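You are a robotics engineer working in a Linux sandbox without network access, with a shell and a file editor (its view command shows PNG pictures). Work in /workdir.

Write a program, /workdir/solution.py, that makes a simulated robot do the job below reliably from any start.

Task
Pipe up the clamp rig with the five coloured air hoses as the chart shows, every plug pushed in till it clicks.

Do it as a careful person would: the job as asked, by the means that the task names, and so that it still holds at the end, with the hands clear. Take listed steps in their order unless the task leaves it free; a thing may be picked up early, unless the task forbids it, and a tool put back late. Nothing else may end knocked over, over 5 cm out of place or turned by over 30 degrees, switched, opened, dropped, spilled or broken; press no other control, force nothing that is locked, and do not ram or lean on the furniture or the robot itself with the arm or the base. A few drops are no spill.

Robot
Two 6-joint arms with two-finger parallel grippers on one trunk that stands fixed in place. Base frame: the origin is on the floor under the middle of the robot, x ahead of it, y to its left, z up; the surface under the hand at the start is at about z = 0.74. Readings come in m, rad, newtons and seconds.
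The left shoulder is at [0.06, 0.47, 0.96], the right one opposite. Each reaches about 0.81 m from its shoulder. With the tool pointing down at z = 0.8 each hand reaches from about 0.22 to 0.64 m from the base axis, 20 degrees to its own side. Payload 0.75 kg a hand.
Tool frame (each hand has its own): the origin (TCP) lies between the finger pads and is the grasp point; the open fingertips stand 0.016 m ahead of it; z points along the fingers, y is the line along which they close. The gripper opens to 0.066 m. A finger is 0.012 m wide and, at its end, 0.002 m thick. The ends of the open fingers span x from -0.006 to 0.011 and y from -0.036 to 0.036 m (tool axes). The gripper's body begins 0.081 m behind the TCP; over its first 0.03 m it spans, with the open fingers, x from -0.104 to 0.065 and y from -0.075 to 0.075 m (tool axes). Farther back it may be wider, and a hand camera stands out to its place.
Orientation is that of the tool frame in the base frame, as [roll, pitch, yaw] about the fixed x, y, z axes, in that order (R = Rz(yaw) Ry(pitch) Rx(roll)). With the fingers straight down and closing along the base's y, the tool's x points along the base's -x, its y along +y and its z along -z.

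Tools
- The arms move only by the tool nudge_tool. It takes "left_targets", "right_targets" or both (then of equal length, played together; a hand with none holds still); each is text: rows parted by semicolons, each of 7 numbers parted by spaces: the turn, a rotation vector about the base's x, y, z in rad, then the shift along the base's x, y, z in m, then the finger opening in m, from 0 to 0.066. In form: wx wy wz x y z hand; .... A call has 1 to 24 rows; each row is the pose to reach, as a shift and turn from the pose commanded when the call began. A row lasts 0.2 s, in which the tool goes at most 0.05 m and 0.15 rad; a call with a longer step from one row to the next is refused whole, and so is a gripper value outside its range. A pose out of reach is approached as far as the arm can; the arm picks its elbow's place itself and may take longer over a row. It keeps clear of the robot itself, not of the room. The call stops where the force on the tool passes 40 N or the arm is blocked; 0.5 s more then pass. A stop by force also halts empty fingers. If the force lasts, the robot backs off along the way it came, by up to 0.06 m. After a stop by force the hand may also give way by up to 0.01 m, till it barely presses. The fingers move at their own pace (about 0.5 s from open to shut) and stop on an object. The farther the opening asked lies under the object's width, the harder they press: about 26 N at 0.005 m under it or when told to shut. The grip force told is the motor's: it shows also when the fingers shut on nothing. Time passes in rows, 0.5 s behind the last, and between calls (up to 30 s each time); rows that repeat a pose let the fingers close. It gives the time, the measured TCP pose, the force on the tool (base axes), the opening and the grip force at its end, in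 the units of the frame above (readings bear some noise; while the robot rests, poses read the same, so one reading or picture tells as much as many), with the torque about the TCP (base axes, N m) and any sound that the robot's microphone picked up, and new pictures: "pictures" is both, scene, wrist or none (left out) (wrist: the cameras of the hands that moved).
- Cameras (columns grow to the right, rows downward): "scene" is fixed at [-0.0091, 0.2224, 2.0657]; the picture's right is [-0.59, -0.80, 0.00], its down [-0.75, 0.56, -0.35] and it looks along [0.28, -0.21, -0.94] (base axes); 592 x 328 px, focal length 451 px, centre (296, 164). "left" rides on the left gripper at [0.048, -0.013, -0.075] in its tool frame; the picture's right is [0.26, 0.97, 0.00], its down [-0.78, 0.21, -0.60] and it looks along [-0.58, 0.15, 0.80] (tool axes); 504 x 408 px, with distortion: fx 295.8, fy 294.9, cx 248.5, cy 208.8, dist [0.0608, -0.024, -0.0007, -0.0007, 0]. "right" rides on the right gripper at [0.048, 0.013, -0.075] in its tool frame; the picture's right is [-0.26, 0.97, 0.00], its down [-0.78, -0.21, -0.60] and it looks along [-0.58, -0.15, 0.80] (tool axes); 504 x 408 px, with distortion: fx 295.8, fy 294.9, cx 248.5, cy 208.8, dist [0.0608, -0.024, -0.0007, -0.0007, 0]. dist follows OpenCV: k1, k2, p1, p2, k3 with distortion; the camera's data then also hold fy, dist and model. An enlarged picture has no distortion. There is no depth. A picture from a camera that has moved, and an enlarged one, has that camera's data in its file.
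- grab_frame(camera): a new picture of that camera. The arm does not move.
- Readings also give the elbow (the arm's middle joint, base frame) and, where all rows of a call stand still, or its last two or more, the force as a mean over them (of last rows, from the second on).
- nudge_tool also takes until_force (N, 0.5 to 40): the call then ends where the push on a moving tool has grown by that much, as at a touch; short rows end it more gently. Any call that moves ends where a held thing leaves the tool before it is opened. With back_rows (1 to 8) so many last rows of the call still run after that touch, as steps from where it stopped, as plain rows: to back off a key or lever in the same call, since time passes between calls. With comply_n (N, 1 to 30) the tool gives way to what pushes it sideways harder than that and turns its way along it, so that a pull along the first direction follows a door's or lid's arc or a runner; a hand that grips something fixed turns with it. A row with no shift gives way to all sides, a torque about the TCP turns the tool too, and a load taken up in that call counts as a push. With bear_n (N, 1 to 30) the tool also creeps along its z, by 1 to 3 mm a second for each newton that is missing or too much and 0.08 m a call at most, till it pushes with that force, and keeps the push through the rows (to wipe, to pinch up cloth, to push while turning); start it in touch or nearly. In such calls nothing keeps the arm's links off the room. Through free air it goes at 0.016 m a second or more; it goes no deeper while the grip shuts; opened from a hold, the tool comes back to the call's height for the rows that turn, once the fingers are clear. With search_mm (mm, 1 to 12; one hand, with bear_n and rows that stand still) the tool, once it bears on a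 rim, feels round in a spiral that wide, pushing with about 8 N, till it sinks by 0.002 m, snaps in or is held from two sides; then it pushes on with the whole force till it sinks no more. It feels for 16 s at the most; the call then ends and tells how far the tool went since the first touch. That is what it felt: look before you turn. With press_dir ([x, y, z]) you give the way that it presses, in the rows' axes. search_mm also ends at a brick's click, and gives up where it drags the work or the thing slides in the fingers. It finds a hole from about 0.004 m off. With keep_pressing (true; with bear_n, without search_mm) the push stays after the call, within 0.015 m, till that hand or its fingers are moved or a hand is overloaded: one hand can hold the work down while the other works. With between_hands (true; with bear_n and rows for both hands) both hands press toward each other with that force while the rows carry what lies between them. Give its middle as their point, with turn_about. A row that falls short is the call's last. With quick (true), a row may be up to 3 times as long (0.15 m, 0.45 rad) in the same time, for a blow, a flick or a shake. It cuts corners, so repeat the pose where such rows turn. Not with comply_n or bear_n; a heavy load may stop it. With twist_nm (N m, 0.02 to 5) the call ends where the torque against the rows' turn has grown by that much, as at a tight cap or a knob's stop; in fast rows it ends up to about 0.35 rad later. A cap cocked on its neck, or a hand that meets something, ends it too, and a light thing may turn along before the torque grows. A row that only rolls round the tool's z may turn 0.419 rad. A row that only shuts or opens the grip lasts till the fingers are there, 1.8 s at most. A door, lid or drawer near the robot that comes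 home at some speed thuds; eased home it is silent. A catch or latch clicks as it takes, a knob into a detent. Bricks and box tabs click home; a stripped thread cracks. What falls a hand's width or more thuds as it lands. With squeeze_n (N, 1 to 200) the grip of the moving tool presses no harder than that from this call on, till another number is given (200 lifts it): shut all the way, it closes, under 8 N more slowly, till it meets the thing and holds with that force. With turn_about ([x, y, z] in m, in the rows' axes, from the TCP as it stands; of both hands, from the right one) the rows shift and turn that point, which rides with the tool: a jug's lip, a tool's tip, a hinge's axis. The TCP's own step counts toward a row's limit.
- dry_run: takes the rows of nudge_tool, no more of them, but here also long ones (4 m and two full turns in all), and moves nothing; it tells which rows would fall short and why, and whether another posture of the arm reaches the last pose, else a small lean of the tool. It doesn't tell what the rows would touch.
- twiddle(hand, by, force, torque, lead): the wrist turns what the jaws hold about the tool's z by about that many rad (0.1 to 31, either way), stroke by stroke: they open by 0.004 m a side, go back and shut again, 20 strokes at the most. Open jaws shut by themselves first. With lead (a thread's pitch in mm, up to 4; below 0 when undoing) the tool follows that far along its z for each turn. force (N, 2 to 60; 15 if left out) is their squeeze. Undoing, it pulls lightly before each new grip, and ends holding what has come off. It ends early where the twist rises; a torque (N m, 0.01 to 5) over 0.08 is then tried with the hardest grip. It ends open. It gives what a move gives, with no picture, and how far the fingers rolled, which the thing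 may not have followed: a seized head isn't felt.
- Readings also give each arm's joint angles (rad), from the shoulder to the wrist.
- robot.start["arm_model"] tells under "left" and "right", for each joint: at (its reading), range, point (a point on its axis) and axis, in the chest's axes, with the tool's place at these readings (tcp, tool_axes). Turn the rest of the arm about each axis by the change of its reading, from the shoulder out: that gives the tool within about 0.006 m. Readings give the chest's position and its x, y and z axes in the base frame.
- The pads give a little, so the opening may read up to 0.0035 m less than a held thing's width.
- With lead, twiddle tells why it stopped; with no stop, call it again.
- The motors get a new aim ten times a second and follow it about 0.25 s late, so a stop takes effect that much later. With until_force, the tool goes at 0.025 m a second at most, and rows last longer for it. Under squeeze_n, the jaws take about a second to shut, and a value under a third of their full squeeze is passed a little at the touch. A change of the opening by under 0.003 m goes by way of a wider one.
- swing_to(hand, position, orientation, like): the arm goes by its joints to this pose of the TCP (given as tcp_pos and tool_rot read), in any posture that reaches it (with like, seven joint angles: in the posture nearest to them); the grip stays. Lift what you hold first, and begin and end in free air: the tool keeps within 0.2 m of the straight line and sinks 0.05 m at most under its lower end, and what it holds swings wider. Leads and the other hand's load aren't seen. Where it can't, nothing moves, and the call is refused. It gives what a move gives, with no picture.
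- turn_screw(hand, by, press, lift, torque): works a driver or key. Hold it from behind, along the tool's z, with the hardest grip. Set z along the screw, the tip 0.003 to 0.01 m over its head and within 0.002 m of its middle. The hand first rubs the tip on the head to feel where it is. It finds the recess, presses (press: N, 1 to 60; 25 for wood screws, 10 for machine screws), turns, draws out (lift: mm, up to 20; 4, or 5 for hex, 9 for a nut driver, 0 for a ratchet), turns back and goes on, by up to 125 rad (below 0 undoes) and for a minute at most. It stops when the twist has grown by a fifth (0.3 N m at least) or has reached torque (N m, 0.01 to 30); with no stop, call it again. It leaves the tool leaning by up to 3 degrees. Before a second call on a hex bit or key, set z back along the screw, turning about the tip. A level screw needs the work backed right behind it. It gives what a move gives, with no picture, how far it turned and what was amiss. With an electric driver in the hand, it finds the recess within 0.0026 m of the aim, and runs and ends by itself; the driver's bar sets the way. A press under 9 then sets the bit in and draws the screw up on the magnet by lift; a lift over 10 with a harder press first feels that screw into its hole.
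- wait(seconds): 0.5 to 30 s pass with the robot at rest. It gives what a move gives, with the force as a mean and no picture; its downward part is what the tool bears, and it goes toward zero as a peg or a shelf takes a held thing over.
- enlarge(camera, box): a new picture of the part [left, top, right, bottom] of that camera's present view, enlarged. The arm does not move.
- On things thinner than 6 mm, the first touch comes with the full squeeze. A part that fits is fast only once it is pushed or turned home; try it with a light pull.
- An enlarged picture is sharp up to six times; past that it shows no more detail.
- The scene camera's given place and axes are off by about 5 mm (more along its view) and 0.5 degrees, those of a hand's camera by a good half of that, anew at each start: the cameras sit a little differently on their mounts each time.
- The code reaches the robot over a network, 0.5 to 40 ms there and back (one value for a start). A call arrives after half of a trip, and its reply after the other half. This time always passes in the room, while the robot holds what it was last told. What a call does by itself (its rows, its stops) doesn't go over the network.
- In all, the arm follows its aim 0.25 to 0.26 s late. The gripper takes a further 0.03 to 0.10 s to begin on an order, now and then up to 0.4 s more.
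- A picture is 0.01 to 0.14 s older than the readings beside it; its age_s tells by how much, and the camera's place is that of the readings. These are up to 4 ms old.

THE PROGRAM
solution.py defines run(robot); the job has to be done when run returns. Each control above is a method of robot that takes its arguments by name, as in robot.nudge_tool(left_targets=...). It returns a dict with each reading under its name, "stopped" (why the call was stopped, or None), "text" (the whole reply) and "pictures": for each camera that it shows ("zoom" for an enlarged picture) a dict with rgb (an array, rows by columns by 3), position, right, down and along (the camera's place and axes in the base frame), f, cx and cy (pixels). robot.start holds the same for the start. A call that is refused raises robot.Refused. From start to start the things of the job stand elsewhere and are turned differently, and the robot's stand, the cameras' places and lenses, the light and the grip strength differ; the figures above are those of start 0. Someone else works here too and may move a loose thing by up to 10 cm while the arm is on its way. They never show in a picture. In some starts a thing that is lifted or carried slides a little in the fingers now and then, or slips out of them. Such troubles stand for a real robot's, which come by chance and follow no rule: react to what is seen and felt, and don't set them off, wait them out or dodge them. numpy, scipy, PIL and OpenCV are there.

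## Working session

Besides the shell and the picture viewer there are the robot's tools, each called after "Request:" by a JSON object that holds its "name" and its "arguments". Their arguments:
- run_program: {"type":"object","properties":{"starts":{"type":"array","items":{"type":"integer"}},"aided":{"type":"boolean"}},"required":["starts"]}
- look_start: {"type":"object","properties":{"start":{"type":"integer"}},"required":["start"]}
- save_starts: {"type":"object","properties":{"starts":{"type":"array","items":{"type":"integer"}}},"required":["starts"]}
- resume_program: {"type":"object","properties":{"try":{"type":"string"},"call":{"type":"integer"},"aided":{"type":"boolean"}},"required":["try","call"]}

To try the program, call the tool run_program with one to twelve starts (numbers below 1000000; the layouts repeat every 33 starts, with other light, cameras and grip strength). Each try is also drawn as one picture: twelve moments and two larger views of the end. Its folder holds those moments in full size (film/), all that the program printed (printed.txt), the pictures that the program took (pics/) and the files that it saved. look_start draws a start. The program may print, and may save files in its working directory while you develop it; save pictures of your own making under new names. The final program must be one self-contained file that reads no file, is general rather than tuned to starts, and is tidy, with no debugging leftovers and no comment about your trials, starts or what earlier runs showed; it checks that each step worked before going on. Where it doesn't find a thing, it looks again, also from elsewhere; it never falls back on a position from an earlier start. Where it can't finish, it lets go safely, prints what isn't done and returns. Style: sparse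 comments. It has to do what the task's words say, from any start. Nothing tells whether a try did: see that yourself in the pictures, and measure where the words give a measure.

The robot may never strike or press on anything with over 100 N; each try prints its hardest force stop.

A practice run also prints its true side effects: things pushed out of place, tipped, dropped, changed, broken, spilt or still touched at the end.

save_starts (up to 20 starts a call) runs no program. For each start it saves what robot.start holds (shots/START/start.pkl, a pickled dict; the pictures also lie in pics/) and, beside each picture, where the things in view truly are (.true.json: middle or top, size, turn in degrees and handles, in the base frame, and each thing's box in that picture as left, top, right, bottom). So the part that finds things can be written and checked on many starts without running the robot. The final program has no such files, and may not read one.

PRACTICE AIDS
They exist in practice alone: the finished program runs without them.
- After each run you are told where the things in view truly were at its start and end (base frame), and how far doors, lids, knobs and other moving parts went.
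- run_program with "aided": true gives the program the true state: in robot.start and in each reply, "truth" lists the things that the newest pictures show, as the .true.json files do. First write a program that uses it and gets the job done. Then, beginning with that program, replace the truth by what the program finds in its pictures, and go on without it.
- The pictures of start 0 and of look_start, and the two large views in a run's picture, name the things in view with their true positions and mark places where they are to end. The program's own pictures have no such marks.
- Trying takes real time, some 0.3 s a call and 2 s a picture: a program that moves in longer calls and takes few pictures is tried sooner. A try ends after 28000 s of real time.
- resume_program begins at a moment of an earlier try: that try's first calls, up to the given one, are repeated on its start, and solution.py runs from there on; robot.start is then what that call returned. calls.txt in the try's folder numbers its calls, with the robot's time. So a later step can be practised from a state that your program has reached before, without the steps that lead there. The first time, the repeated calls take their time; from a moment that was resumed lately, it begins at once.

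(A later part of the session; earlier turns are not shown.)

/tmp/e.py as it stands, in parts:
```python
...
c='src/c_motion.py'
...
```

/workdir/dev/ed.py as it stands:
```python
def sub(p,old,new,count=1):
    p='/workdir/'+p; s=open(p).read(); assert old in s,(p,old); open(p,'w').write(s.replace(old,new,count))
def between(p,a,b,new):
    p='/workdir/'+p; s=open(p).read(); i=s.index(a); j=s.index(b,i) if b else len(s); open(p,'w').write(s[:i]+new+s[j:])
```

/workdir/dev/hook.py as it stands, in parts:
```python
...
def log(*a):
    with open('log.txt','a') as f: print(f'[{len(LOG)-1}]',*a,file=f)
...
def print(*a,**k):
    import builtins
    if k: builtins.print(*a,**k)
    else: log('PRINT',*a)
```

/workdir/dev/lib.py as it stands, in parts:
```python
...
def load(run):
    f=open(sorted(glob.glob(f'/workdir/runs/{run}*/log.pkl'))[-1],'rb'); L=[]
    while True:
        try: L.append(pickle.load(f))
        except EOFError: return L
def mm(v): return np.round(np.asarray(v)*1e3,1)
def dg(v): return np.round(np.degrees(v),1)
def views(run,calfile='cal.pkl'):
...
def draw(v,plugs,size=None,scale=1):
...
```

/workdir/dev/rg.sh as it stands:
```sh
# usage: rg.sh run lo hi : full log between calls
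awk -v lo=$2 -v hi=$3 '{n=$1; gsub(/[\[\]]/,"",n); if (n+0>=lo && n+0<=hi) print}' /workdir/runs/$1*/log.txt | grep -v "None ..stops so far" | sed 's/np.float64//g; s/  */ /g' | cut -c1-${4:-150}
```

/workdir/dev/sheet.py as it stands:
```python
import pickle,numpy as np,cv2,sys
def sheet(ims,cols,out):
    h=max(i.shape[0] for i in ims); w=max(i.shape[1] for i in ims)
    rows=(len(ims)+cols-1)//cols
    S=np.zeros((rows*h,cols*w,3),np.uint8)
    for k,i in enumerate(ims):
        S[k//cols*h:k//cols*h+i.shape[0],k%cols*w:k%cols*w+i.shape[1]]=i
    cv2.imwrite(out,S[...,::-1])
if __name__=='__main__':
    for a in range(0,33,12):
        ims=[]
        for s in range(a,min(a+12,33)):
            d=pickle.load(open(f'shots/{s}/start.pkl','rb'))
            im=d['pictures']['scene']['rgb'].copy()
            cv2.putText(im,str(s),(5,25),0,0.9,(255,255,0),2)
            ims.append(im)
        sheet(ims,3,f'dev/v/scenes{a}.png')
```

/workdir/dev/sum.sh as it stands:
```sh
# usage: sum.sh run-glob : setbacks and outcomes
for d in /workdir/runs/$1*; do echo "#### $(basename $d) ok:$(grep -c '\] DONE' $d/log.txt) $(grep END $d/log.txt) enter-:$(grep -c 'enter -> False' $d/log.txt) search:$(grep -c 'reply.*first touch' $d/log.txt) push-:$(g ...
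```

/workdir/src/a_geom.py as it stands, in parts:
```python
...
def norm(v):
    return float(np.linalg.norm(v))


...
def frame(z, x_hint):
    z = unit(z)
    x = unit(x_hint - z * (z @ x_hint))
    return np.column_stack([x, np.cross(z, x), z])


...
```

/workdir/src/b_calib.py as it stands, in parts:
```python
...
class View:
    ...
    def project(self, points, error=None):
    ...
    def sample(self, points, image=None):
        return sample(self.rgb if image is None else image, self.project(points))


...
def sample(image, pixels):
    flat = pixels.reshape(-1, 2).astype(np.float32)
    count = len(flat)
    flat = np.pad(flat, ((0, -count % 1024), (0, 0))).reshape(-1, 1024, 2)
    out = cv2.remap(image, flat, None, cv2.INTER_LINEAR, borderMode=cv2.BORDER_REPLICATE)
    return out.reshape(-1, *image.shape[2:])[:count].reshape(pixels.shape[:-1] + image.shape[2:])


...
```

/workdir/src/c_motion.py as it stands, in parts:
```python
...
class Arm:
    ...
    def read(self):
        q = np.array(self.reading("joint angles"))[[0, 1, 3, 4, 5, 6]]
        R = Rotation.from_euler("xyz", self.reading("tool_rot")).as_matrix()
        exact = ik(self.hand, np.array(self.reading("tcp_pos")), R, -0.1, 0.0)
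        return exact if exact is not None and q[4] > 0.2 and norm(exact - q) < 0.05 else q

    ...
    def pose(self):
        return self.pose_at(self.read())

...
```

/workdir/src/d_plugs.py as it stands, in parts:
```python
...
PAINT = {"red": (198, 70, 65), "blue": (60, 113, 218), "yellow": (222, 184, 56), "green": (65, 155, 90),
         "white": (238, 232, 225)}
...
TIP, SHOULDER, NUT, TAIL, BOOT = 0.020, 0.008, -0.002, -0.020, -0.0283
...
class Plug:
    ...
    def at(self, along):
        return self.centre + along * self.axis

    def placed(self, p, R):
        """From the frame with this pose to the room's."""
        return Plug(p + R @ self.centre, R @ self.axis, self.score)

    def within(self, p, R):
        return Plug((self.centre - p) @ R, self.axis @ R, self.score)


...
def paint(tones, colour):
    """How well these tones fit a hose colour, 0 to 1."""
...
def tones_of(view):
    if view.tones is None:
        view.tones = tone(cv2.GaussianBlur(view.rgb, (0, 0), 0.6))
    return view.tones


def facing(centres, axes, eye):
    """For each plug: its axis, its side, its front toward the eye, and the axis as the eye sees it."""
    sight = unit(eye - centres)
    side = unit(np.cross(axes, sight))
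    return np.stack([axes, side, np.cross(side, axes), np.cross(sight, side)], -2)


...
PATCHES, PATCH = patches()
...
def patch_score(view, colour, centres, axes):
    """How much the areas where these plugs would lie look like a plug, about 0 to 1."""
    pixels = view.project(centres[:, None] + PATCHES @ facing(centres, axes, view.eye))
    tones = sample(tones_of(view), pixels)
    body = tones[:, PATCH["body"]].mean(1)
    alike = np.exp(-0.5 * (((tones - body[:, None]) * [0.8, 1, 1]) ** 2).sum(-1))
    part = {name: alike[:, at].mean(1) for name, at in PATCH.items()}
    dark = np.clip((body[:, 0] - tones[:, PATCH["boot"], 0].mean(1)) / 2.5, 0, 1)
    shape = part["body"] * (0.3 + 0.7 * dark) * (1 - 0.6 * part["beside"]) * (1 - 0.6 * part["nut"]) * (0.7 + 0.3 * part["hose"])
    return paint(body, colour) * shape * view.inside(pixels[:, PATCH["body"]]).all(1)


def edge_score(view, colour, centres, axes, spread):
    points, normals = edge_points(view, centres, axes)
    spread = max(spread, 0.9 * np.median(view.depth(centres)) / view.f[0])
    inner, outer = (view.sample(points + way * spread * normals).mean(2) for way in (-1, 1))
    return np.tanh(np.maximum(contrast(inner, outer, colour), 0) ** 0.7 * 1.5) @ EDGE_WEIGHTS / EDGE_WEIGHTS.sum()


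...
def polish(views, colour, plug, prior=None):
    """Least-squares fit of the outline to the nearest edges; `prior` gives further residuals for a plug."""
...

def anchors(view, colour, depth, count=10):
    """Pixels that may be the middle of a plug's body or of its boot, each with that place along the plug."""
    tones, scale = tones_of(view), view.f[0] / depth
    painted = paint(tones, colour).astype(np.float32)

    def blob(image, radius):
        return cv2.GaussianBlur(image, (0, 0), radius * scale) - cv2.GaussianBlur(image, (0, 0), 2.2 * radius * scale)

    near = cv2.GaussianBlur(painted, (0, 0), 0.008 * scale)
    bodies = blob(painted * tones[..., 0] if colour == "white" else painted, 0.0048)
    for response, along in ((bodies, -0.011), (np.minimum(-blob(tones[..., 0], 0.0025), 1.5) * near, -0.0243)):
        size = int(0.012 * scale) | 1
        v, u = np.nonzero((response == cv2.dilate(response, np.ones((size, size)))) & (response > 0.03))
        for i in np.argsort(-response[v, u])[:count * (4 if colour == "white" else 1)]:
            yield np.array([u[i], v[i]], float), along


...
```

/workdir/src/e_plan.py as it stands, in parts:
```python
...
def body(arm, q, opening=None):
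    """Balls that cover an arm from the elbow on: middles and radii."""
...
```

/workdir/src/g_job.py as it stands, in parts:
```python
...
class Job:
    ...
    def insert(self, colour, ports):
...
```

Request:
{"name": "run_program", "arguments": {"starts": [0,8,15,3,20,27], "aided": true}}

```text
start 0: the program ran to its end; ended at 962 s after 511 calls; force stops 5, the hardest at 43 N; side effects: ar green hose b is still touched; ar yellow hose is still touched; picture: runs/023_start0/film.png
truly, at the start (base frame, m): red air hose middle [0.536, -0.268, 0.744]; red hose plug middle [0.44, -0.326, 0.748], turned -154.0 degrees; red hose plug middle [0.425, -0.287, 0.747], turned -158.0 degrees; blue air hose middle [0.495, 0.279, 0.744]; blue hose plug middle [0.389, 0.313, 0.747], turned 151.0 degrees; blue hose plug middle [0.408, 0.35, 0.747], turned 153.0 degrees; yellow air hose middle [0.399, -0.344, 0.744]; yellow hose plug middle [0.295, -0.336, 0.747], turned -180.0 degrees; yellow hose plug middle [0.296, -0.294, 0.748], turned 178.0 degrees; green air hose middle [0.418, 0.157, 0.744]; green hose plug middle [0.305, 0.175, 0.747], turned 146.0 degrees; green hose plug middle [0.329, 0.209, 0.747], turned 144.0 degrees; white air hose middle [0.271, -0.177, 0.744]; white hose plug middle [0.25, -0.067, 0.747], turned 89.0 degrees; white hose plug middle [0.292, -0.067, 0.747], turned 91.0 degrees; hose chart middle [0.754, 0.003, 0.873], turned -101.0 degrees
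truly, at the end (base frame, m): red air hose middle [0.512, 0.054, 0.91]; red hose plug middle [0.518, 0.095, 0.81], turned 101.0 degrees; red hose plug middle [0.518, 0.011, 0.8], turned 26.0 degrees; blue air hose middle [0.472, -0.018, 0.904]; blue hose plug middle [0.517, -0.037, 0.8], turned 50.0 degrees; blue hose plug middle [0.411, -0.017, 0.8], turned -78.0 degrees; yellow air hose middle [0.341, -0.418, 1.119]; yellow hose plug middle [0.357, -0.436, 0.973], turned -15.0 degrees; yellow hose plug middle [0.31, -0.38, 1.076], turned 5.0 degrees; green air hose middle [0.417, 0.157, 0.744]; green hose plug middle [0.305, 0.175, 0.747], turned 137.0 degrees; green hose plug middle [0.326, 0.204, 0.748], turned 73.0 degrees; white air hose middle [0.271, -0.177, 0.744]; white hose plug middle [0.25, -0.067, 0.747], turned 89.0 degrees; white hose plug middle [0.292, -0.067, 0.747], turned 91.0 degrees; hose chart middle [0.754, 0.003, 0.873], turned -101.0 degrees

start 8: the program ran to its end; ended at 1218 s after 653 calls; force stops 3, the hardest at 40 N; side effects: none; picture: runs/023_start8/film.png
truly, at the start (base frame, m): red air hose middle [0.374, -0.255, 0.744]; red hose plug middle [0.271, -0.234, 0.747], turned 170.0 degrees; red hose plug middle [0.279, -0.192, 0.747], turned 169.0 degrees; blue air hose middle [0.5, 0.351, 0.744]; blue hose plug middle [0.41, 0.285, 0.747], turned -155.0 degrees; blue hose plug middle [0.392, 0.323, 0.747], turned -154.0 degrees; yellow air hose middle [0.491, -0.365, 0.744]; yellow hose plug middle [0.384, -0.4, 0.747], turned -173.0 degrees; yellow hose plug middle [0.379, -0.358, 0.747], turned -172.0 degrees; green air hose middle [0.392, 0.154, 0.746]; green hose plug middle [0.294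, 0.116, 0.747], turned 101.0 degrees; green hose plug middle [0.319, 0.149, 0.748], turned -39.0 degrees; white air hose middle [0.318, -0.099, 0.744]; white hose plug middle [0.272, 0.003, 0.747], turned 102.0 degrees; white hose plug middle [0.313, 0.013, 0.747], turned 104.0 degrees; hose chart middle [0.771, -0.059, 0.873], turned -79.0 degrees
truly, at the end (base frame, m): red air hose middle [0.516, 0.031, 0.91]; red hose plug middle [0.518, 0.011, 0.8], turned 11.0 degrees; red hose plug middle [0.518, 0.095, 0.811], turned -32.0 degrees; blue air hose middle [0.472, -0.024, 0.906]; blue hose plug middle [0.518, -0.037, 0.801], turned 71.0 degrees; blue hose plug middle [0.41, -0.017, 0.8], turned -61.0 degrees; yellow air hose middle [0.446, -0.034, 0.889]; yellow hose plug middle [0.41, 0.037, 0.8], turned 104.0 degrees; yellow hose plug middle [0.517, -0.085, 0.8], turned 67.0 degrees; green air hose middle [0.446, -0.072, 0.874]; green hose plug middle [0.518, -0.133, 0.801], turned 83.0 degrees; green hose plug middle [0.41, -0.108, 0.801], turned -13.0 degrees; white air hose middle [0.425, -0.215, 0.844]; white hose plug middle [0.365, -0.267, 0.748], turned -22.0 degrees; white hose plug middle [0.517, -0.182, 0.803], turned -130.0 degrees

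start 15: the program ran to its end; ended at 883 s after 531 calls; force stops 0; side effects: none; picture: runs/023_start15/film.png
truly, at the start (base frame, m): red air hose middle [0.378, -0.298, 0.744]; red hose plug middle [0.276, -0.342, 0.747], turned -167.0 degrees; red hose plug middle [0.267, -0.301, 0.747], turned -167.0 degrees; blue air hose middle [0.512, 0.275, 0.744]; blue hose plug middle [0.4, 0.264, 0.747], turned 174.0 degrees; blue hose plug middle [0.404, 0.306, 0.747], turned 176.0 degrees; yellow air hose middle [0.428, -0.464, 0.744]; yellow hose plug middle [0.323, -0.422, 0.747], turned 147.0 degrees; yellow hose plug middle [0.346, -0.387, 0.747], turned 148.0 degrees; green air hose middle [0.385, 0.165, 0.744]; green hose plug middle [0.274, 0.192, 0.747], turned 145.0 degrees; green hose plug middle [0.299, 0.226, 0.747], turned 144.0 degrees; white air hose middle [0.317, -0.069, 0.744]; white hose plug middle [0.284, 0.038, 0.747], turned 95.0 degrees; white hose plug middle [0.325, 0.042, 0.747], turned 97.0 degrees
truly, at the end (base frame, m): red air hose middle [0.526, 0.048, 0.914]; red hose plug middle [0.518, 0.011, 0.8], turned 19.0 degrees; red hose plug middle [0.517, 0.095, 0.811], turned -4.0 degrees; blue air hose middle [0.475, -0.014, 0.903]; blue hose plug middle [0.518, -0.037, 0.8], turned 54.0 degrees; blue hose plug middle [0.41, -0.017, 0.801], turned -81.0 degrees; yellow air hose middle [0.472, -0.019, 0.903]; yellow hose plug middle [0.518, -0.085, 0.8], turned 67.0 degrees; yellow hose plug middle [0.41, 0.037, 0.8], turned -67.0 degrees; green air hose middle [0.455, -0.11, 0.907]; green hose plug middle [0.518, -0.133, 0.8], turned 69.0 degrees; green hose plug middle [0.41, -0.108, 0.8], turned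 112.0 degrees; white air hose middle [0.478, -0.156, 0.901]; white hose plug middle [0.518, -0.181, 0.8], turned 59.0 degrees; white hose plug middle [0.41, -0.162, 0.8], turned -70.0 degrees

start 3: the program ran to its end; ended at 1158 s after 663 calls; force stops 0; side effects: none; picture: runs/023_start3/film.png
truly, at the start (base frame, m): red air hose middle [0.467, -0.274, 0.744]; red hose plug middle [0.356, -0.286, 0.747], turned 175.0 degrees; red hose plug middle [0.36, -0.244, 0.747], turned 176.0 degrees; blue air hose middle [0.393, 0.318, 0.744]; blue hose plug middle [0.287, 0.358, 0.747], turned 148.0 degrees; blue hose plug middle [0.311, 0.391, 0.747], turned 155.0 degrees; yellow air hose middle [0.365, -0.373, 0.744]; yellow hose plug middle [0.258, -0.34, 0.747], turned 152.0 degrees; yellow hose plug middle [0.277, -0.303, 0.747], turned 153.0 degrees; green air hose middle [0.408, 0.237, 0.746]; green hose plug middle [0.3, 0.232, 0.75], turned 26.0 degrees; green hose plug middle [0.305, 0.267, 0.748], turned 141.0 degrees; white air hose middle [0.229, -0.071, 0.744]; white hose plug middle [0.229, 0.042, 0.747], turned 78.0 degrees; white hose plug middle [0.27, 0.033, 0.747], turned 79.0 degrees
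truly, at the end (base frame, m): red air hose middle [0.471, 0.103, 0.914]; blue air hose middle [0.412, 0.016, 0.909]; yellow air hose middle [0.433, 0.034, 0.899]; yellow hose plug middle [0.467, -0.035, 0.8], turned 71.0 degrees; green hose plug middle [0.468, -0.083, 0.8], turned 106.0 degrees; white air hose middle [0.417, -0.091, 0.899]; white hose plug middle [0.361, -0.112, 0.8], turned -139.0 degrees; white hose plug middle [0.468, -0.13, 0.8], turned -21.0 degrees

start 20: the program ran to its end; ended at 994 s after 583 calls; force stops 1, the hardest at 40 N; side effects: none; picture: runs/023_start20/film.png
truly, at the start (base frame, m): red air hose middle [0.394, -0.182, 0.744]; red hose plug middle [0.288, -0.215, 0.747], turned -174.0 degrees; red hose plug middle [0.283, -0.173, 0.747], turned -173.0 degrees; blue air hose middle [0.456, 0.382, 0.747]; blue hose plug middle [0.352, 0.42, 0.749], turned 37.0 degrees; blue hose plug middle [0.372, 0.456, 0.748], turned 66.0 degrees; yellow air hose middle [0.468, -0.35, 0.744]; yellow hose plug middle [0.357, -0.335, 0.747], turned 161.0 degrees; yellow hose plug middle [0.37, -0.295, 0.747], turned 162.0 degrees; green air hose middle [0.435, 0.37, 0.748]; green hose plug middle [0.34, 0.307, 0.748], turned 23.0 degrees; green hose plug middle [0.326, 0.353, 0.748], turned 129.0 degrees; white air hose middle [0.228, 0.072, 0.743]; white hose plug middle [0.266, 0.177, 0.747], turned 21.0 degrees; white hose plug middle [0.302, 0.156, 0.747], turned 59.0 degrees; hose chart middle [0.741, -0.04, 0.873], turned -89.0 degrees
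truly, at the end (base frame, m): red air hose middle [0.512, 0.154, 0.912]; red hose plug middle [0.518, 0.195, 0.811], turned 145.0 degrees; red hose plug middle [0.518, 0.111, 0.801], turned 52.0 degrees; blue air hose middle [0.462, 0.059, 0.908]; blue hose plug middle [0.41, 0.083, 0.801], turned -63.0 degrees; blue hose plug middle [0.518, 0.063, 0.8], turned -143.0 degrees; yellow air hose middle [0.477, 0.082, 0.902]; yellow hose plug middle [0.517, 0.015, 0.8], turned 68.0 degrees; yellow hose plug middle [0.41, 0.137, 0.801], turned -67.0 degrees; green air hose middle [0.464, -0.014, 0.908]; green hose plug middle [0.41, -0.007, 0.8], turned 180.0 degrees; green hose plug middle [0.518, -0.033, 0.8], turned -85.0 degrees; white air hose middle [0.468, -0.064, 0.908]; white hose plug middle [0.517, -0.081, 0.801], turned 60.0 degrees; white hose plug middle [0.41, -0.061, 0.8], turned 4.0 degrees

start 27: the program ran to its end; ended at 1170 s after 681 calls; force stops 1, the hardest at 40 N; side effects: ar white hose a is still touched; ar green hose is still touched; ar white hose is still touched; picture: runs/023_start27/film.png
truly, at the start (base frame, m): red air hose middle [0.466, -0.26, 0.744]; red hose plug middle [0.368, -0.305, 0.747], turned -158.0 degrees; red hose plug middle [0.352, -0.266, 0.747], turned -159.0 degrees; blue air hose middle [0.416, 0.391, 0.744]; blue hose plug middle [0.319, 0.335, 0.747], turned -162.0 degrees; blue hose plug middle [0.306, 0.375, 0.747], turned -160.0 degrees; yellow air hose middle [0.406, -0.466, 0.744]; yellow hose plug middle [0.294, -0.477, 0.747], turned 175.0 degrees; yellow hose plug middle [0.298, -0.435, 0.747], turned 176.0 degrees; green air hose middle [0.353, 0.232, 0.744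]; green hose plug middle [0.253, 0.181, 0.747], turned -165.0 degrees; green hose plug middle [0.242, 0.221, 0.747], turned -163.0 degrees; white air hose middle [0.243, -0.156, 0.744]; white hose plug middle [0.201, -0.052, 0.747], turned 100.0 degrees; white hose plug middle [0.242, -0.044, 0.747], turned 102.0 degrees; hose chart middle [0.652, -0.006, 0.873], turned -96.0 degrees
truly, at the end (base frame, m): red air hose middle [0.473, 0.041, 0.913]; red hose plug middle [0.468, 0.011, 0.8], turned 68.0 degrees; red hose plug middle [0.468, 0.095, 0.811], turned -50.0 degrees; blue air hose middle [0.413, -0.033, 0.908]; blue hose plug middle [0.36, -0.016, 0.8], turned -43.0 degrees; blue hose plug middle [0.467, -0.037, 0.801], turned -116.0 degrees; yellow air hose middle [0.428, -0.015, 0.9]; yellow hose plug middle [0.468, -0.084, 0.801], turned 71.0 degrees; yellow hose plug middle [0.36, 0.037, 0.8], turned -88.0 degrees; green air hose middle [0.401, -0.125, 0.837]; green hose plug middle [0.36, -0.108, 0.8], turned 177.0 degrees; green hose plug middle [0.468, -0.133, 0.8], turned -119.0 degrees; white air hose middle [0.454, -0.209, 0.8]; white hose plug middle [0.342, -0.154, 0.801], turned 93.0 degrees; hose chart middle [0.652, -0.006, 0.873], turned -96.0 degrees
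```

```bash
cd /workdir && sh dev/sum.sh 023
```

```text
#### 023_start0 ok:2 [511] END 962.2 enter-:0 search:1 push-:1
[255] yellow hose: the plug in the right hand didn't click into port 2
[260] yellow hose: the yellow plug is no longer where it was
[304] yellow hose:  row 6 (right hand): the force on the tool passed its limit at 40 N (the readings are from after the stop)
[316] yellow hose:  row 4 (right hand): the force on the tool passed its limit at 40 N (the readings are from after the stop)
[324] yellow hose:  row 3 (right hand): the force on the tool passed its limit at 40 N (the readings are from after the stop)
[365] yellow hose: no loose yellow plug was found
[486] FAILED yellow 919.2 [[0.356, -0.435, 0.976], [0.311, -0.378, 1.079]]
[510] green hose: the plug in the left hand is not held
[510] ENOUGH
#### 023_start15 ok:5 [531] END 882.6 enter-:0 search:2 push-:0
[74] red hose: the plug in the left hand can't be brought to its port
[369] green hose: the plug in the left hand isn't seen
[457] white hose: the hanging white plug wasn't found
[499] white hose: the left arm can't reach that far
#### 023_start20 ok:5 [583] END 993.5 enter-:0 search:2 push-:0
[64] red hose:  row 8 (right hand): the held thing left the tool; the commanded pose is now the measured one
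[196] blue hose: the right arm can't reach that far
[384] green hose: the plug in the left hand is not held
#### 023_start27 ok:4 [681] END 1169.8 enter-:0 search:1 push-:3
[129] red hose: the plug in the left hand didn't click into port S
[315] yellow hose: the plug in the left hand didn't click into port A
[348] green hose: no green plug can be gripped
[434] green hose: the plug in the right hand is not held
[445] green hose: the hanging green plug can't be gripped
[510] green hose: the plug in the left hand didn't click into port C
[515] green hose: the green plug is no longer where it was
[643] white hose: the plug in the left hand isn't seen
[680] white hose: the plug in the right hand is not held
[680] ENOUGH
#### 023_start3 ok:5 [663] END 1158.2 enter-:1 search:4 push-:2
[122] red hose: the plug in the left hand didn't click into port S
[336] green hose: the hanging green plug wasn't found
[469] white hose: the plug in the left hand has to be laid down better
[575] white hose: the plug in the left hand didn't click into port D
[580] white hose: the white plug is no longer where it was
#### 023_start8 ok:4 [653] END 1218.2 enter-:0 search:1 push-:0
[180] blue hose:  row 7 (right hand): the force on the tool passed its limit at 40 N (the readings are from after the stop); 
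[300] green hose: the plug in the left hand has to be laid down better
[348] green hose: the right arm can't reach that far
[430] white hose: the plug in the left hand has to be laid down better
[514] white hose:  row 7 (right hand): the force on the tool passed its limit at 40 N (the readings are from after the stop);
[519] white hose:  row 5 (right hand): the force on the tool passed its limit at 40 N (the readings are from after the stop);
[523] white hose:  row 18 (left hand): the held thing left the tool; the commanded pose is now the measured one
[559] white hose: the white plug is no longer where it was
[607] white hose: the plug in the right hand has to be laid down better
[652] white hose: no loose white plug was found
[652] ENOUGH
```

```bash
cd /workdir && sh dev/rg.sh 023_start27 100 150 120 | grep -v "find.* 1 |"; sh dev/rg.sh 023_start27 488 516 120 | grep -v "find.* 1 |"
```

```text
[101] == ('insert', ['red', ['S']]) t 174.4 cpu 40
[101] share [('left', 'S', (107.4))]
[104] held left tip [26.8 -0. 22.1] slant 42.9 y 1.0 s=0.67 w=13.2 | [465.7 100.3 843.5] tilt 1 az 135 s=0.67 err [-3.3 
[105] tip run [-0.6 0.2 10. ] 10.0 lag [ 2. -5. 3. 13. -5. -13.]
[106] socket [-1.3 0.3 1.6]
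[107] tip run [-1.4 0.7 5.2] 8.0 lag [ 2. -6. -0. 8. -2. -8.]
[108] socket [-0.5 0.2 -0.5]
[109] tip run [ 0.9 -0.4 5.1] 3.0 lag [ 2. -5. -0. 6. -2. -5.]
[110] tip run [ 0.3 -0.1 4.4] 3.0 lag [ 2. -4. 1. 9. -5. -8.]
[111] tip [0.2 0. 3.4] F [2.8, -0.8, 3.3] 0.0
[112] tip [-0.4 0.3 1.1] F [0.1, 1.3, 3.4] 0.0
[113] tip [-0.3 -0.4 -0.5] F [0.9, 0.8, 3.0] 0.0
[114] tip [-0. -0.8 -1.2] F [0.0, 0.6, 4.4] 0.0
[115] tip [ 0.8 -0.7 -2.1] F [2.1, -3.2, 4.1] 2.0
[116] tip [ 0.8 -0.7 -2.2] F [1.5, -2.7, 4.1] 2.0
[117] tip [ 0.7 -0.2 -3.5] F [5.1, -3.0, 6.3] 4.0
[118] tip [ 0.9 -0.3 -4.1] F [5.8, -3.7, 6.2] 4.0
[119] tip [ 0.6 0.2 -6. ] F [6.2, -4.9, 7.0] 6.0
[119] enter -> True S [ 0.6 0.2 -6. ] [6.2, -4.9, 7.0] 11
[120] tip [ 0.6 0.3 -6.2] F [3.6, -2.3, 8.4] 4.0
[121] tip [ 0.5 -0.3 -7.1] F [4.8, -4.1, 12.3] 7.0
[122] tip [ 0.5 0. -7.3] F [0.7, -1.7, 11.0] 7.0
[123] tip [ 0.3 1.1 -8.3] F [3.4, -4.5, 14.3] 10.0
[124] tip [ 0.4 1.1 -8.4] F [1.2, -3.3, 15.7] 10.0
[125] tip [ 0.2 1.4 -8.8] F [3.4, -4.9, 18.7] 13.0
[126] tip [ 0.1 1.5 -8.9] F [5.7, -7.5, 23.0] 16.0
[127] tip [-0.1 2. -9.4] F [5.9, -9.0, 24.0] 19.0
[128] tip [ 0.1 2.5 -9.8] F [4.3, -8.5, 26.6] 22.0
[129] tip [ -0.1 2.5 -10.1] F [11.1, -12.1, 29.2] 25.0
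[129] push -> False S [ -0.1 2.5 -10.1] [11.1, -12.1, 29.2] 10
[129] PRINT red hose: the plug in the left hand didn't click into port S
[129] == ('recover', "the plug in the left hand didn't click into port S") t 200.1 cpu 41
[129] put_down left 13.3
[132] take left side [-0.3 0.95 0. ] 50.0
[134] refind [463.7 99.5 816.7] tilt 0 az -45 s=0.64 err [-4.3 4.5 1.7] ttilt 0 moved [0.8 0.7 1.6]
[136] refind [465.2 95.8 813.6] tilt 4 az 113 s=0.64 err [-2.8 0.8 -1.4] ttilt 0 moved [ 1.5 -3.7 -3. ]
[140] took tip [25.7 0. 24.5] slant 49.9 y 0.0 s=0.00 w=14.7 F 33.3
[141] held left tip [23.6 0.7 24. ] slant 44.5 y 2.7 s=0.69 w=14.7 | [463.9 96.5 815.1] tilt 3 az -23 s=0.69 err [-3.1 1
[142] tip [-0.8 1.2 -9.4] F [0.6, -0.4, 9.9] 4.0
[143] tip [-0.8 1.2 -9.9] F [-1.8, 0.4, 11.2] 4.0
[144] tip [ -1.1 2.1 -11. ] F [2.2, -1.6, 13.4] 7.0
[145] tip [ -1.2 2.2 -11.1] F [-0.1, -1.0, 14.1] 7.0
[146] reply nudge_tool None ['heard: snap']
[146] tip [ -1. 2.1 -11.7] F [1.7, -3.9, 15.6] 10.0
[146] push -> True S [ -1. 2.1 -11.7] [1.7, -3.9, 15.6] 5
[489] held left tip [27.2 2.1 34.5] slant 62.9 y -0.8 s=0.34 w=13.2 | [ 373. -109.1 836. ] tilt 2 az -79 s=0.34 err [10.
[491] held left tip [25.2 3.1 37.8] slant 58.8 y 0.5 s=0.42 w=13.2 | [ 361.9 -102.8 825.8] tilt 4 az 10 s=0.42 err [11.9
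[493] held left tip [25.9 2.8 36.2] slant 59.6 y 0.5 s=0.45 w=13.2 | [ 356.1 -106.1 837.4] tilt 1 az 152 s=0.45 err [11.
[494] tip run [ 1.7 -3.4 20.1] 10.0 lag [ 1. -9. -9. -10. -6. 0.]
[495] socket None
[496] tip run [-0.4 0.2 8.2] 8.0 lag [ 0. -9. -8. -13. -7. 6.]
[497] socket [-2.6 -0.3 -0.5]
[498] tip run [-0.3 0.2 5.5] 6.0 lag [ 1. -8. -9. -14. -6. 9.]
[499] socket [ 0.3 -0.2 0.5]
[500] tip run [ 0.6 -0.7 3.7] 3.0 lag [ 1. -8. -9. -13. -4. 8.]
[501] tip run [0.2 0.7 2. ] 3.0 lag [ 1. -8. -10. -10. -5. 4.]
[502] tip [-0.1 -0.2 0.1] F [-4.2, 12.4, 3.5] 0.0
[503] tip [-0.2 -0.5 -1.9] F [-3.1, 12.3, 4.4] 0.0
[504] tip [-0.1 -0.7 -2.4] F [-3.2, 10.2, 5.2] 0.0
[505] tip [-0. -1.1 -2.5] F [-1.1, 8.2, 7.7] 2.0
[506] tip [ 0.1 -1.2 -2.8] F [0.9, 5.3, 12.4] 4.0
[507] tip [-0.3 -0.9 -2.9] F [2.3, 1.7, 13.9] 6.0
[508] reply nudge_tool stopped in row 2 (left hand): it sank and bears again, or is held from two sides; the commanded p
[510] enter -> True C [-11.9 3.3 -14.8] [1.0, -7.9, -0.7] 11
[510] push -> False C [-11.9 3.3 -14.8] [1.0, -7.9, -0.7] 0
[510] PRINT green hose: the plug in the left hand didn't click into port C
[510] == ('recover', "the plug in the left hand didn't click into port C") t 836.6 cpu 191
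[510] put_down left 13.2
[513] take left side [-0.92 0.38 0. ] 50.0
[515] PRINT green hose: the green plug is no longer where it was
[515] == ('recover', 'the green plug is no longer where it was') t 841.5 cpu 192
```

```bash
cd /workdir && cat dev/sv.py; sh dev/rg.sh 023_start27 444 494 220 | grep "held\|took\|take\|share\|==" ; python3 dev/sv.py 023_start27 3 0.8 489 491 493 497 499 514
```

```text
# usage: sv.py run cols scale call... : pictures by call number
exec(open('/workdir/dev/lib.py').read())
L=load(sys.argv[1]); ims=[]
for a in sys.argv[4:]:
    lo,_,hi=a.partition('-')
    for k in range(int(lo),min(int(hi or lo)+1,len(L))):
        for c,pic in L[k][2].get('pictures',{}).items():
            im=cv2.resize(pic['rgb'],None,fx=float(sys.argv[3]),fy=float(sys.argv[3]),interpolation=cv2.INTER_AREA).copy()
            cv2.putText(im,f"{k} {L[k][1].get('camera',c)}",(4,16),0,.5,(255,0,255),2); ims.append(im)
sheet(ims,int(sys.argv[2]),'/workdir/dev/v/s.png'); print(len(ims))
[445] == ('recover', "the hanging green plug can't be gripped") t 728.0 cpu 176
[446] == ('hand_over', ['green']) t 738.7 cpu 176
[449] held left tip [31.8 -0.3 22.8] slant 63.5 y 0.3 s=0.49 w=13.2 | [ 234.2 190.6 1127.5] tilt 72 az 175 s=0.49 err [-4.8 -1.4 1.5] ttilt 74
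[453] take right side [-0.63 -0.77 0.03] 57.0
[460] took tip [28.3 -0. 24.4] slant 57.1 y -0.0 s=0.00 w=13.1 F 33.0
[461] held right tip [28. 0.4 25.7] slant 56.0 y -0.2 s=0.46 w=13.1 | [353.8 223.7 857.4] tilt 12 az 124 s=0.46 err [-6.2 -0.3 -1.6] ttilt 12
[461] == ('insert', ['green', ['3', 'C']]) t 766.4 cpu 185
[461] share [('right', '3', (-125.1)), ('left', 'C', (157.4))]
[465] held right tip [28.1 0.4 25.7] slant 56.0 y 0.2 s=0.48 w=13.1 | [ 467.2 -129.5 836.4] tilt 1 az 137 s=0.48 err [-2.8 2.5 -1.6] ttilt 1
[485] == ('insert', ['green', ['C']]) t 799.7 cpu 188
[485] share [('left', 'C', (157.4))]
[489] held left tip [27.2 2.1 34.5] slant 62.9 y -0.8 s=0.34 w=13.2 | [ 373. -109.1 836. ] tilt 2 az -79 s=0.34 err [10. -1.1 -2. ] ttilt 3
[491] held left tip [25.2 3.1 37.8] slant 58.8 y 0.5 s=0.42 w=13.2 | [ 361.9 -102.8 825.8] tilt 4 az 10 s=0.42 err [11.9 -1.8 -2.2] ttilt 4
[493] held left tip [25.9 2.8 36.2] slant 59.6 y 0.5 s=0.45 w=13.2 | [ 356.1 -106.1 837.4] tilt 1 az 152 s=0.45 err [11.1 -2.1 -2.6] ttilt 7
5
```

View /workdir/dev/v/s.png

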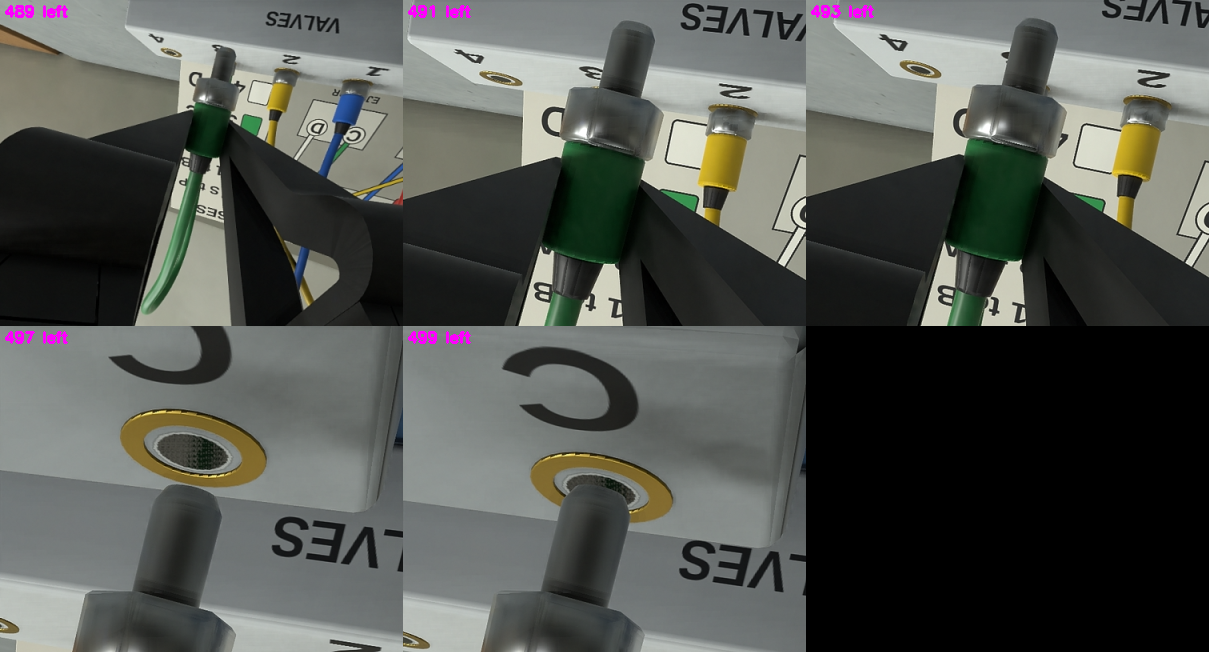

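```bash
cd /workdir && cat > dev/helddata.py <<'E'
# collects in-hand pictures: (run, call, colour, view, prior estimate, logged estimate)
exec(open('/workdir/dev/lib.py').read())
import re
out=[]
for d in sorted(glob.glob('/workdir/runs/'+sys.argv[1]+'*')):
    name=os.path.basename(d); L,cal,V=views(name); col=None; last={}
    for line in open(d+'/log.txt'):
        m=re.match(r'\[(\d+)\]',line)
        if not m: continue
        n=int(m[1]); c=re.search(r"== \('\w+', \['(\w+)'",line)
        if c: col=c[1]
        t=re.search(r'take (left|right)',line)
        if t: hand=t[1]
        h=re.search(r'(took|held) (left|right)? ?tip \[(.*?)\] slant (\S+) y (\S+) s=(\S+)',line)
        if h:
            tip=np.array(h[3].split(),float)/1e3; s=np.radians(float(h[4])); ax=np.array([np.sin(s),np.radians(float(h[5])),np.cos(s)]); who=h[2] or hand
            if h[1]=='held':
                k=n if 'zoom' in L[n][2].get('pictures',{}) else n-1
                out.append((name,k,col,V[k],last[who],(tip-TIP*ax,ax,float(h[6]))))
            last[who]=(tip-TIP*ax,ax)
        u=re.search(r"the plug in the (left|right) hand isn't seen",line)
        if u and 'PRINT' in line: out.append((name,n-1,col,V[n-1],last[u[1]],None))
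for o in out: o[3].rgb=o[3].rgb.astype(np.float16)
pickle.dump(out,open('/tmp/held.pkl','wb')); print(len(out))
E
python3 dev/helddata.py 023; sed -n '/^class View/,/^def /p' src/b_calib.py | head -90
```

```text
191
class View:
    """One picture of a hand camera, with the means to go between it and the room."""

    def __init__(self, cal, hand, pic, q, opening, gain=1.0):
        self.cal, self.hand, self.q, self.opening = cal, hand, q, opening
        self.rgb = pic["rgb"].astype(np.float32) * gain
        self.size = np.array(self.rgb.shape[1::-1])
        self.f = np.array([pic["f"], pic.get("fy", pic["f"])])
        self.centre = np.array([pic["cx"], pic["cy"]])
        self.dist = np.array(pic.get("dist", np.zeros(5)), float)
        u, _, vt = np.linalg.svd(np.column_stack([pic["right"], pic["down"], pic["along"]]))
        p, R = fk(hand, q)
        self.mount = cal.mount.setdefault(hand, (R.T @ (pic["position"] - p), R.T @ u @ vt))
        R = u @ vt @ self.mount[1].T
        exact = ik(hand, pic["position"] - R @ self.mount[0], R, -0.1, 0.0)
        if exact is not None and abs(q[4]) > 0.05 and norm(exact - q) < 0.1:
            self.q = exact
        self.key = self.tones = None

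    def pose(self, error=None):
        """Camera place and axes, then tool place and axes, as they truly are."""
        e = self.cal.error[self.hand] if error is None else error
        if e.tobytes() != self.key:
            p, R = fk(self.hand, self.q + e[:6])
            self.key = e.tobytes()
            self._pose = p + R @ (self.mount[0] + e[6:9]), R @ turn(e[9:12]) @ self.mount[1], p + R @ e[12:], R
        return self._pose

    @property
    def eye(self):
        return self.pose()[0]

    def tool_to_world(self, points, error=None):
        _, _, p, R = self.pose(error)
        return np.asarray(points) @ R.T + p

    def depth(self, points):
        eye, C = self.pose()[:2]
        return (points - eye) @ C[:, 2]

    def project(self, points, error=None):
        eye, C = self.pose(error)[:2]
        X = (points - eye) @ C
        xy = np.clip(X[..., :2] / np.maximum(X[..., 2:], 1e-4), -1.5, 1.5)
        k1, k2, p1, p2, k3 = self.dist
        x, y = xy[..., 0], xy[..., 1]
        r2 = x * x + y * y
        g = 1 + r2 * (k1 + r2 * (k2 + r2 * k3))
        xy = np.stack([x * g + 2 * p1 * x * y + p2 * (r2 + 2 * x * x), y * g + p1 * (r2 + 2 * y * y) + 2 * p2 * x * y], -1)
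        return np.where(X[..., 2:] > 1e-3, xy * self.f + self.centre - PIXEL_SHIFT, -1e4)

    def rays(self, pixels):
        K = np.array([[self.f[0], 0, self.centre[0]], [0, self.f[1], self.centre[1]], [0, 0, 1]])
        xy = cv2.undistortPoints(np.asarray(pixels, float).reshape(-1, 1, 2) + PIXEL_SHIFT, K, self.dist)[:, 0]
        return unit(np.c_[xy, np.ones(len(xy))] @ self.pose()[1].T)

    def on_level(self, pixels, z):
        d = self.rays(pixels)
        return self.eye + d * ((z - self.eye[2]) / np.minimum(d[:, 2], -1e-3))[:, None]

    def inside(self, pixels, border=2):
        return np.all((pixels >= border) & (pixels <= self.size - 1 - border), axis=-1)

    def sample(self, points, image=None):
        return sample(self.rgb if image is None else image, self.project(points))


PIXEL_SHIFT = 0.5
RING, RING_HEIGHT = (0.0062, 0.009), 0.0002


def sample(image, pixels):
```

```bash
cd /workdir && cat > /tmp/e.py <<'E'
import sys; sys.path.insert(0,'/workdir/dev')
from ed import *
d='src/d_plugs.py'
sub(d,'''    dark = np.clip((body[:, 0] - tones[:, PATCH["boot"], 0].mean(1)) / 2.5, 0, 1)
''','''    boot = tones[:, PATCH["boot"]].mean(1)
    black = np.clip((15.2 - boot[:, 0]) / 1.5, 0, 1) * np.linalg.norm((body - boot)[:, 1:], axis=1)
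    dark = np.clip(np.maximum(body[:, 0] - boot[:, 0], black) / 2.5, 0, 1)
''')
sub(d,'''def anchors(view''','''def find_held(view, colour, held):
    """The plug between the pads, in the tool's frame. It is sought in their middle plane, round where it was last."""
    p, R = view.pose()[2:]
    start = np.r_[held.at(-0.011)[[0, 2]], np.arctan2(held.axis[0], held.axis[2])]

    def poses(x):
        axes = np.c_[np.sin(x[:, 2]), 0 * x[:, 2], np.cos(x[:, 2])] @ R.T
        return p + x[:, :2] @ R.T[[0, 2]] + 0.011 * axes, axes

    def rate(x, spread):
        centres, axes = poses(x)
        tones = sample(tones_of(view), view.project(centres[:, None] + PATCHES[PATCH["body"]] @ facing(centres, axes, view.eye)))
        score = edge_score(view, colour, centres, axes, spread) * np.sqrt(paint(tones, colour).mean(1))
        return score - 0.03 * np.linalg.norm((x - start) / [0.01, 0.01, 0.4], axis=1)

    steps = np.array([0.002, 0.002, 0.12])
    x = start + np.mgrid[-7:8, -6:7, -6:7].reshape(3, -1).T * steps
    for k in range(5):
        score = rate(x, max(0.0004, 0.0014 * 0.65 ** k))
        best = x[np.argsort(-score)[:30]]
        x = (best[:, None] + np.mgrid[-1:2, -1:2, -1:2].reshape(3, -1).T * steps * 0.55 ** (k + 1)).reshape(-1, 3)
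        x = np.unique(x.round(6), axis=0)
    centres, axes = poses(best[:1])
    plug = Plug(centres[0], axes[0], score.max())
    return polish([view], colour, plug, lambda a: [(a.at(-0.011) - p) @ R[:, 1] / 0.0006, a.axis @ R[:, 1] / 0.02]).within(p, R)


def anchors(view''')
E
python3 /tmp/e.py; cat > dev/t26.py <<'E'
exec(open('/workdir/dev/lib.py').read())
D=pickle.load(open('/tmp/held.pkl','rb')); ims=[]; rows=[]; t0=time.time()
for name,k,col,v,prior,old in D:
    v.rgb=v.rgb.astype(np.float32)
    h=find_held(v,col,Plug(*prior)); o=old and Plug(*old); pr=Plug(*prior)
    diff=norm(h.at(TIP)-o.at(TIP)) if o else 1
    rows.append((col,h.score,diff,h.at(-.011)[1],v.size[0]))
    if diff>.0018 or h.score<.45:
        print(name[4:],k,col,v.hand,'new',mm(h.at(TIP)),dg(np.arctan2(h.axis[0],h.axis[2])),round(h.score,2),'old',o and (mm(o.at(TIP)),round(o.score,2)),'prior',mm(pr.at(TIP)))
        im=draw(v,[h.placed(*v.pose()[2:])]); im=cv2.resize(im,(252,204),interpolation=cv2.INTER_AREA); cv2.putText(im,f'{name[9:]} {k} {h.score:.2f}',(4,14),0,.45,(255,255,0),1); ims.append(im)
print((time.time()-t0)/len(D))
for c in PAINT:
    r=np.array([x[1:4] for x in rows if x[0]==c]); print(c,len(r),np.percentile(r[:,0],[0,10,50,90]).round(2),mm(np.percentile(r[:,1],[50,90])),mm(np.abs(r[:,2]).max()))
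sheet(ims[:30],5,'/workdir/dev/v/s.png')
E
python3 dev/t26.py 2>&1 | sed 's/np.float64//g; s/array//g'
```

```text
start0 64 red right new [28.3  0.3 27. ] 54.3 0.74 old (([26.3, -0.3, 29.1]), 0.66) prior [27.3  0.  28.2]
start15 322 green left new [30.3 -0.  25.2] 63.2 0.51 old (([28.2,  0.5, 28.5]), 0.37) prior [30.2  0.  23.2]
start15 327 green left new [30.4 -0.1 24.9] 63.5 0.51 old (([22.6,  3.2, 40.6]), 0.33) prior [28.2  0.5 28.5]
start15 365 green left new [30.5 -0.3 24.5] 64.3 0.5 old (([27.1,  1.3, 33.3]), 0.34) prior [22.6  3.2 40.6]
start15 368 green left new [30.3 -0.3 25. ] 63.8 0.46 old None prior [27.1  1.3 33.3]
start15 409 green right new [26.8 -0.1 21.9] 52.0 0.53 old (([22. , -0.9, 26. ]), 0.55) prior [26.1  0.  24. ]
start15 453 white right new [24.4  0.4 30.8] 44.5 0.74 old (([26.4,  0.7, 29. ]), 0.59) prior [26.3  0.7 29.1]
start15 499 white left new [23.5 -0.3 21.5] 71.0 0.69 old (([20.1,  0.9, 27.7]), 0.59) prior [22.9 -0.3 22.5]
start15 502 white left new [23.2 -0.1 22.9] 68.0 0.71 old (([20.9,  0.3, 25.7]), 0.55) prior [20.1  0.9 27.7]
start20 102 red right new [25.5  0.6 30.7] 46.3 0.72 old (([27. ,  0.9, 29.5]), 0.61) prior [25.9  0.  29.5]
start20 119 red left new [31.1 -0.3 14.6] 57.9 0.57 old (([32.5, -0.8, 12.5]), 0.63) prior [30.1  0.  18.8]
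start20 515 white left new [29.4 -0.2 27.2] 55.6 0.66 old (([27.3,  0.2, 29.5]), 0.43) prior [28.  -0.3 29.1]
start20 554 white left new [29.5 -0.3 27. ] 56.4 0.64 old (([21.6,  1.9, 35.4]), 0.41) prior [27.3  0.2 29.5]
start20 556 white left new [29.7 -0.3 26.6] 56.8 0.6 old (([26.2,  0.6, 30.5]), 0.4) prior [21.6  1.9 35.4]
start27 141 red left new [27.4 -0.3 20.3] 53.8 0.53 old (([23.6,  0.7, 24. ]), 0.69) prior [25.7  0.  24.5]
start27 176 blue left new [29.2 -0.  26.5] 59.7 0.72 old (([30.6, -0.5, 24.3]), 0.6) prior [30.2  0.  25.1]
start27 180 blue left new [28.8 -0.1 27. ] 59.2 0.58 old (([30.6, -0.7, 24.1]), 0.44) prior [30.6 -0.5 24.3]
start27 421 green left new [31.7 -0.4 22.9] 63.5 0.52 old (([31.3,  0.2, 26.8]), 0.38) prior [30.   0.4 25.7]
start27 449 green left new [30.2  0.2 25.5] 59.7 0.55 old (([31.8, -0.3, 22.8]), 0.49) prior [31.8 -0.3 22.8]
start27 488 green left new [31.9 -0.3 22.4] 64.5 0.5 old (([27.2,  2.1, 34.5]), 0.34) prior [31.8 -0.3 22.8]
start27 491 green left new [31.9 -0.3 22.5] 64.5 0.47 old (([25.2,  3.1, 37.8]), 0.42) prior [27.2  2.1 34.5]
start27 493 green left new [30.   0.2 25.6] 60.1 0.48 old (([25.9,  2.8, 36.2]), 0.45) prior [25.2  3.1 37.8]
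start27 557 green right new [24.6  0.5 34.2] 51.7 0.51 old (([26.3,  0.9, 32.1]), 0.5) prior [23.5  0.3 35.2]
start27 600 white right new [26.3  0.1 28.1] 53.1 0.75 old (([28.3,  0.7, 25.4]), 0.63) prior [28.2  0.4 25.5]
start27 642 white left new [28.8 -0.2 20.7] 62.9 0.45 old None prior [27.4  0.1 21.3]
start3 79 red left new [29.4 -0.1 20.6] 55.9 0.57 old (([25.7,  0.8, 24.8]), 0.59) prior [26.3  0.  25.9]
start3 102 red left new [29.3  0.2 20.9] 55.6 0.54 old (([26. ,  0.8, 24.7]), 0.61) prior [25.7  0.8 24.8]
start3 409 green right new [29.4 -0.  17.6] 54.8 0.49 old (([26.1, -0.7, 21.2]), 0.53) prior [25.7  0.  23.9]
start3 412 green right new [28.7  0.  18.6] 53.2 0.58 old (([26.6, -0.4, 20.9]), 0.58) prior [26.1 -0.7 21.2]
start3 553 white left new [33.5 -0.3 25.2] 67.1 0.58 old (([31.6, -0.3, 28. ]), 0.27) prior [33.1 -0.4 26.2]
start3 556 white left new [33.3 -0.4 24.9] 69.3 0.5 old (([32. , 26.3, 32.4]), 0.34) prior [31.6 -0.3 28. ]
start3 559 white left new [33.5 -0.2 24.6] 69.4 0.65 old (([44.6, 25.5,  9.4]), 0.28) prior [32.  26.3 32.4]
start3 618 white right new [30.5  0.4 32.5] 51.1 0.72 old (([34. ,  1.3, 28.1]), 0.5) prior [25.1  0.  37.5]
start3 623 white right new [30.8  0.3 32.4] 51.9 0.66 old (([33.5,  1. , 29. ]), 0.4) prior [34.   1.3 28.1]
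start8 244 yellow left new [24.  -0.5 36.8] 48.5 0.57 old (([26.1, -0.9, 34.7]), 0.55) prior [26.8  0.  25. ]
start8 299 green left new [32.9  0.3 19.8] 80.0 0.52 old (([34.2, -0.2, 16.7]), 0.29) prior [33.6  0.  16.5]
start8 338 green left new [27.1 -0.7 29.1] 49.0 0.6 old (([26.4,  0.1, 33.7]), 0.5) prior [26.8  0.  30.7]
start8 429 white left new [34.2 -0.3  4. ] 100.6 0.53 old (([29.1,  0.5, 17.2]), 0.32) prior [33.8  0.   9. ]
start8 486 white right new [34.   1.  27.1] 48.9 0.54 old (([36.3,  1.6, 24.8]), 0.41) prior [25.9  0.  25.4]
0.5785669881011803
red 39 [0.47 0.53 0.64 0.77] [0.1 2.7] 0.9
blue 35 [0.49 0.55 0.64 0.74] [0.1 1.4] 0.7
yellow 33 [0.54 0.58 0.72 0.79] [0.1 0.7] 0.8
green 42 [0.46 0.49 0.54 0.64] [ 0.1 11.4] 0.6
white 42 [0.45 0.54 0.67 0.74] [ 0.1 11.2] 0.6
```

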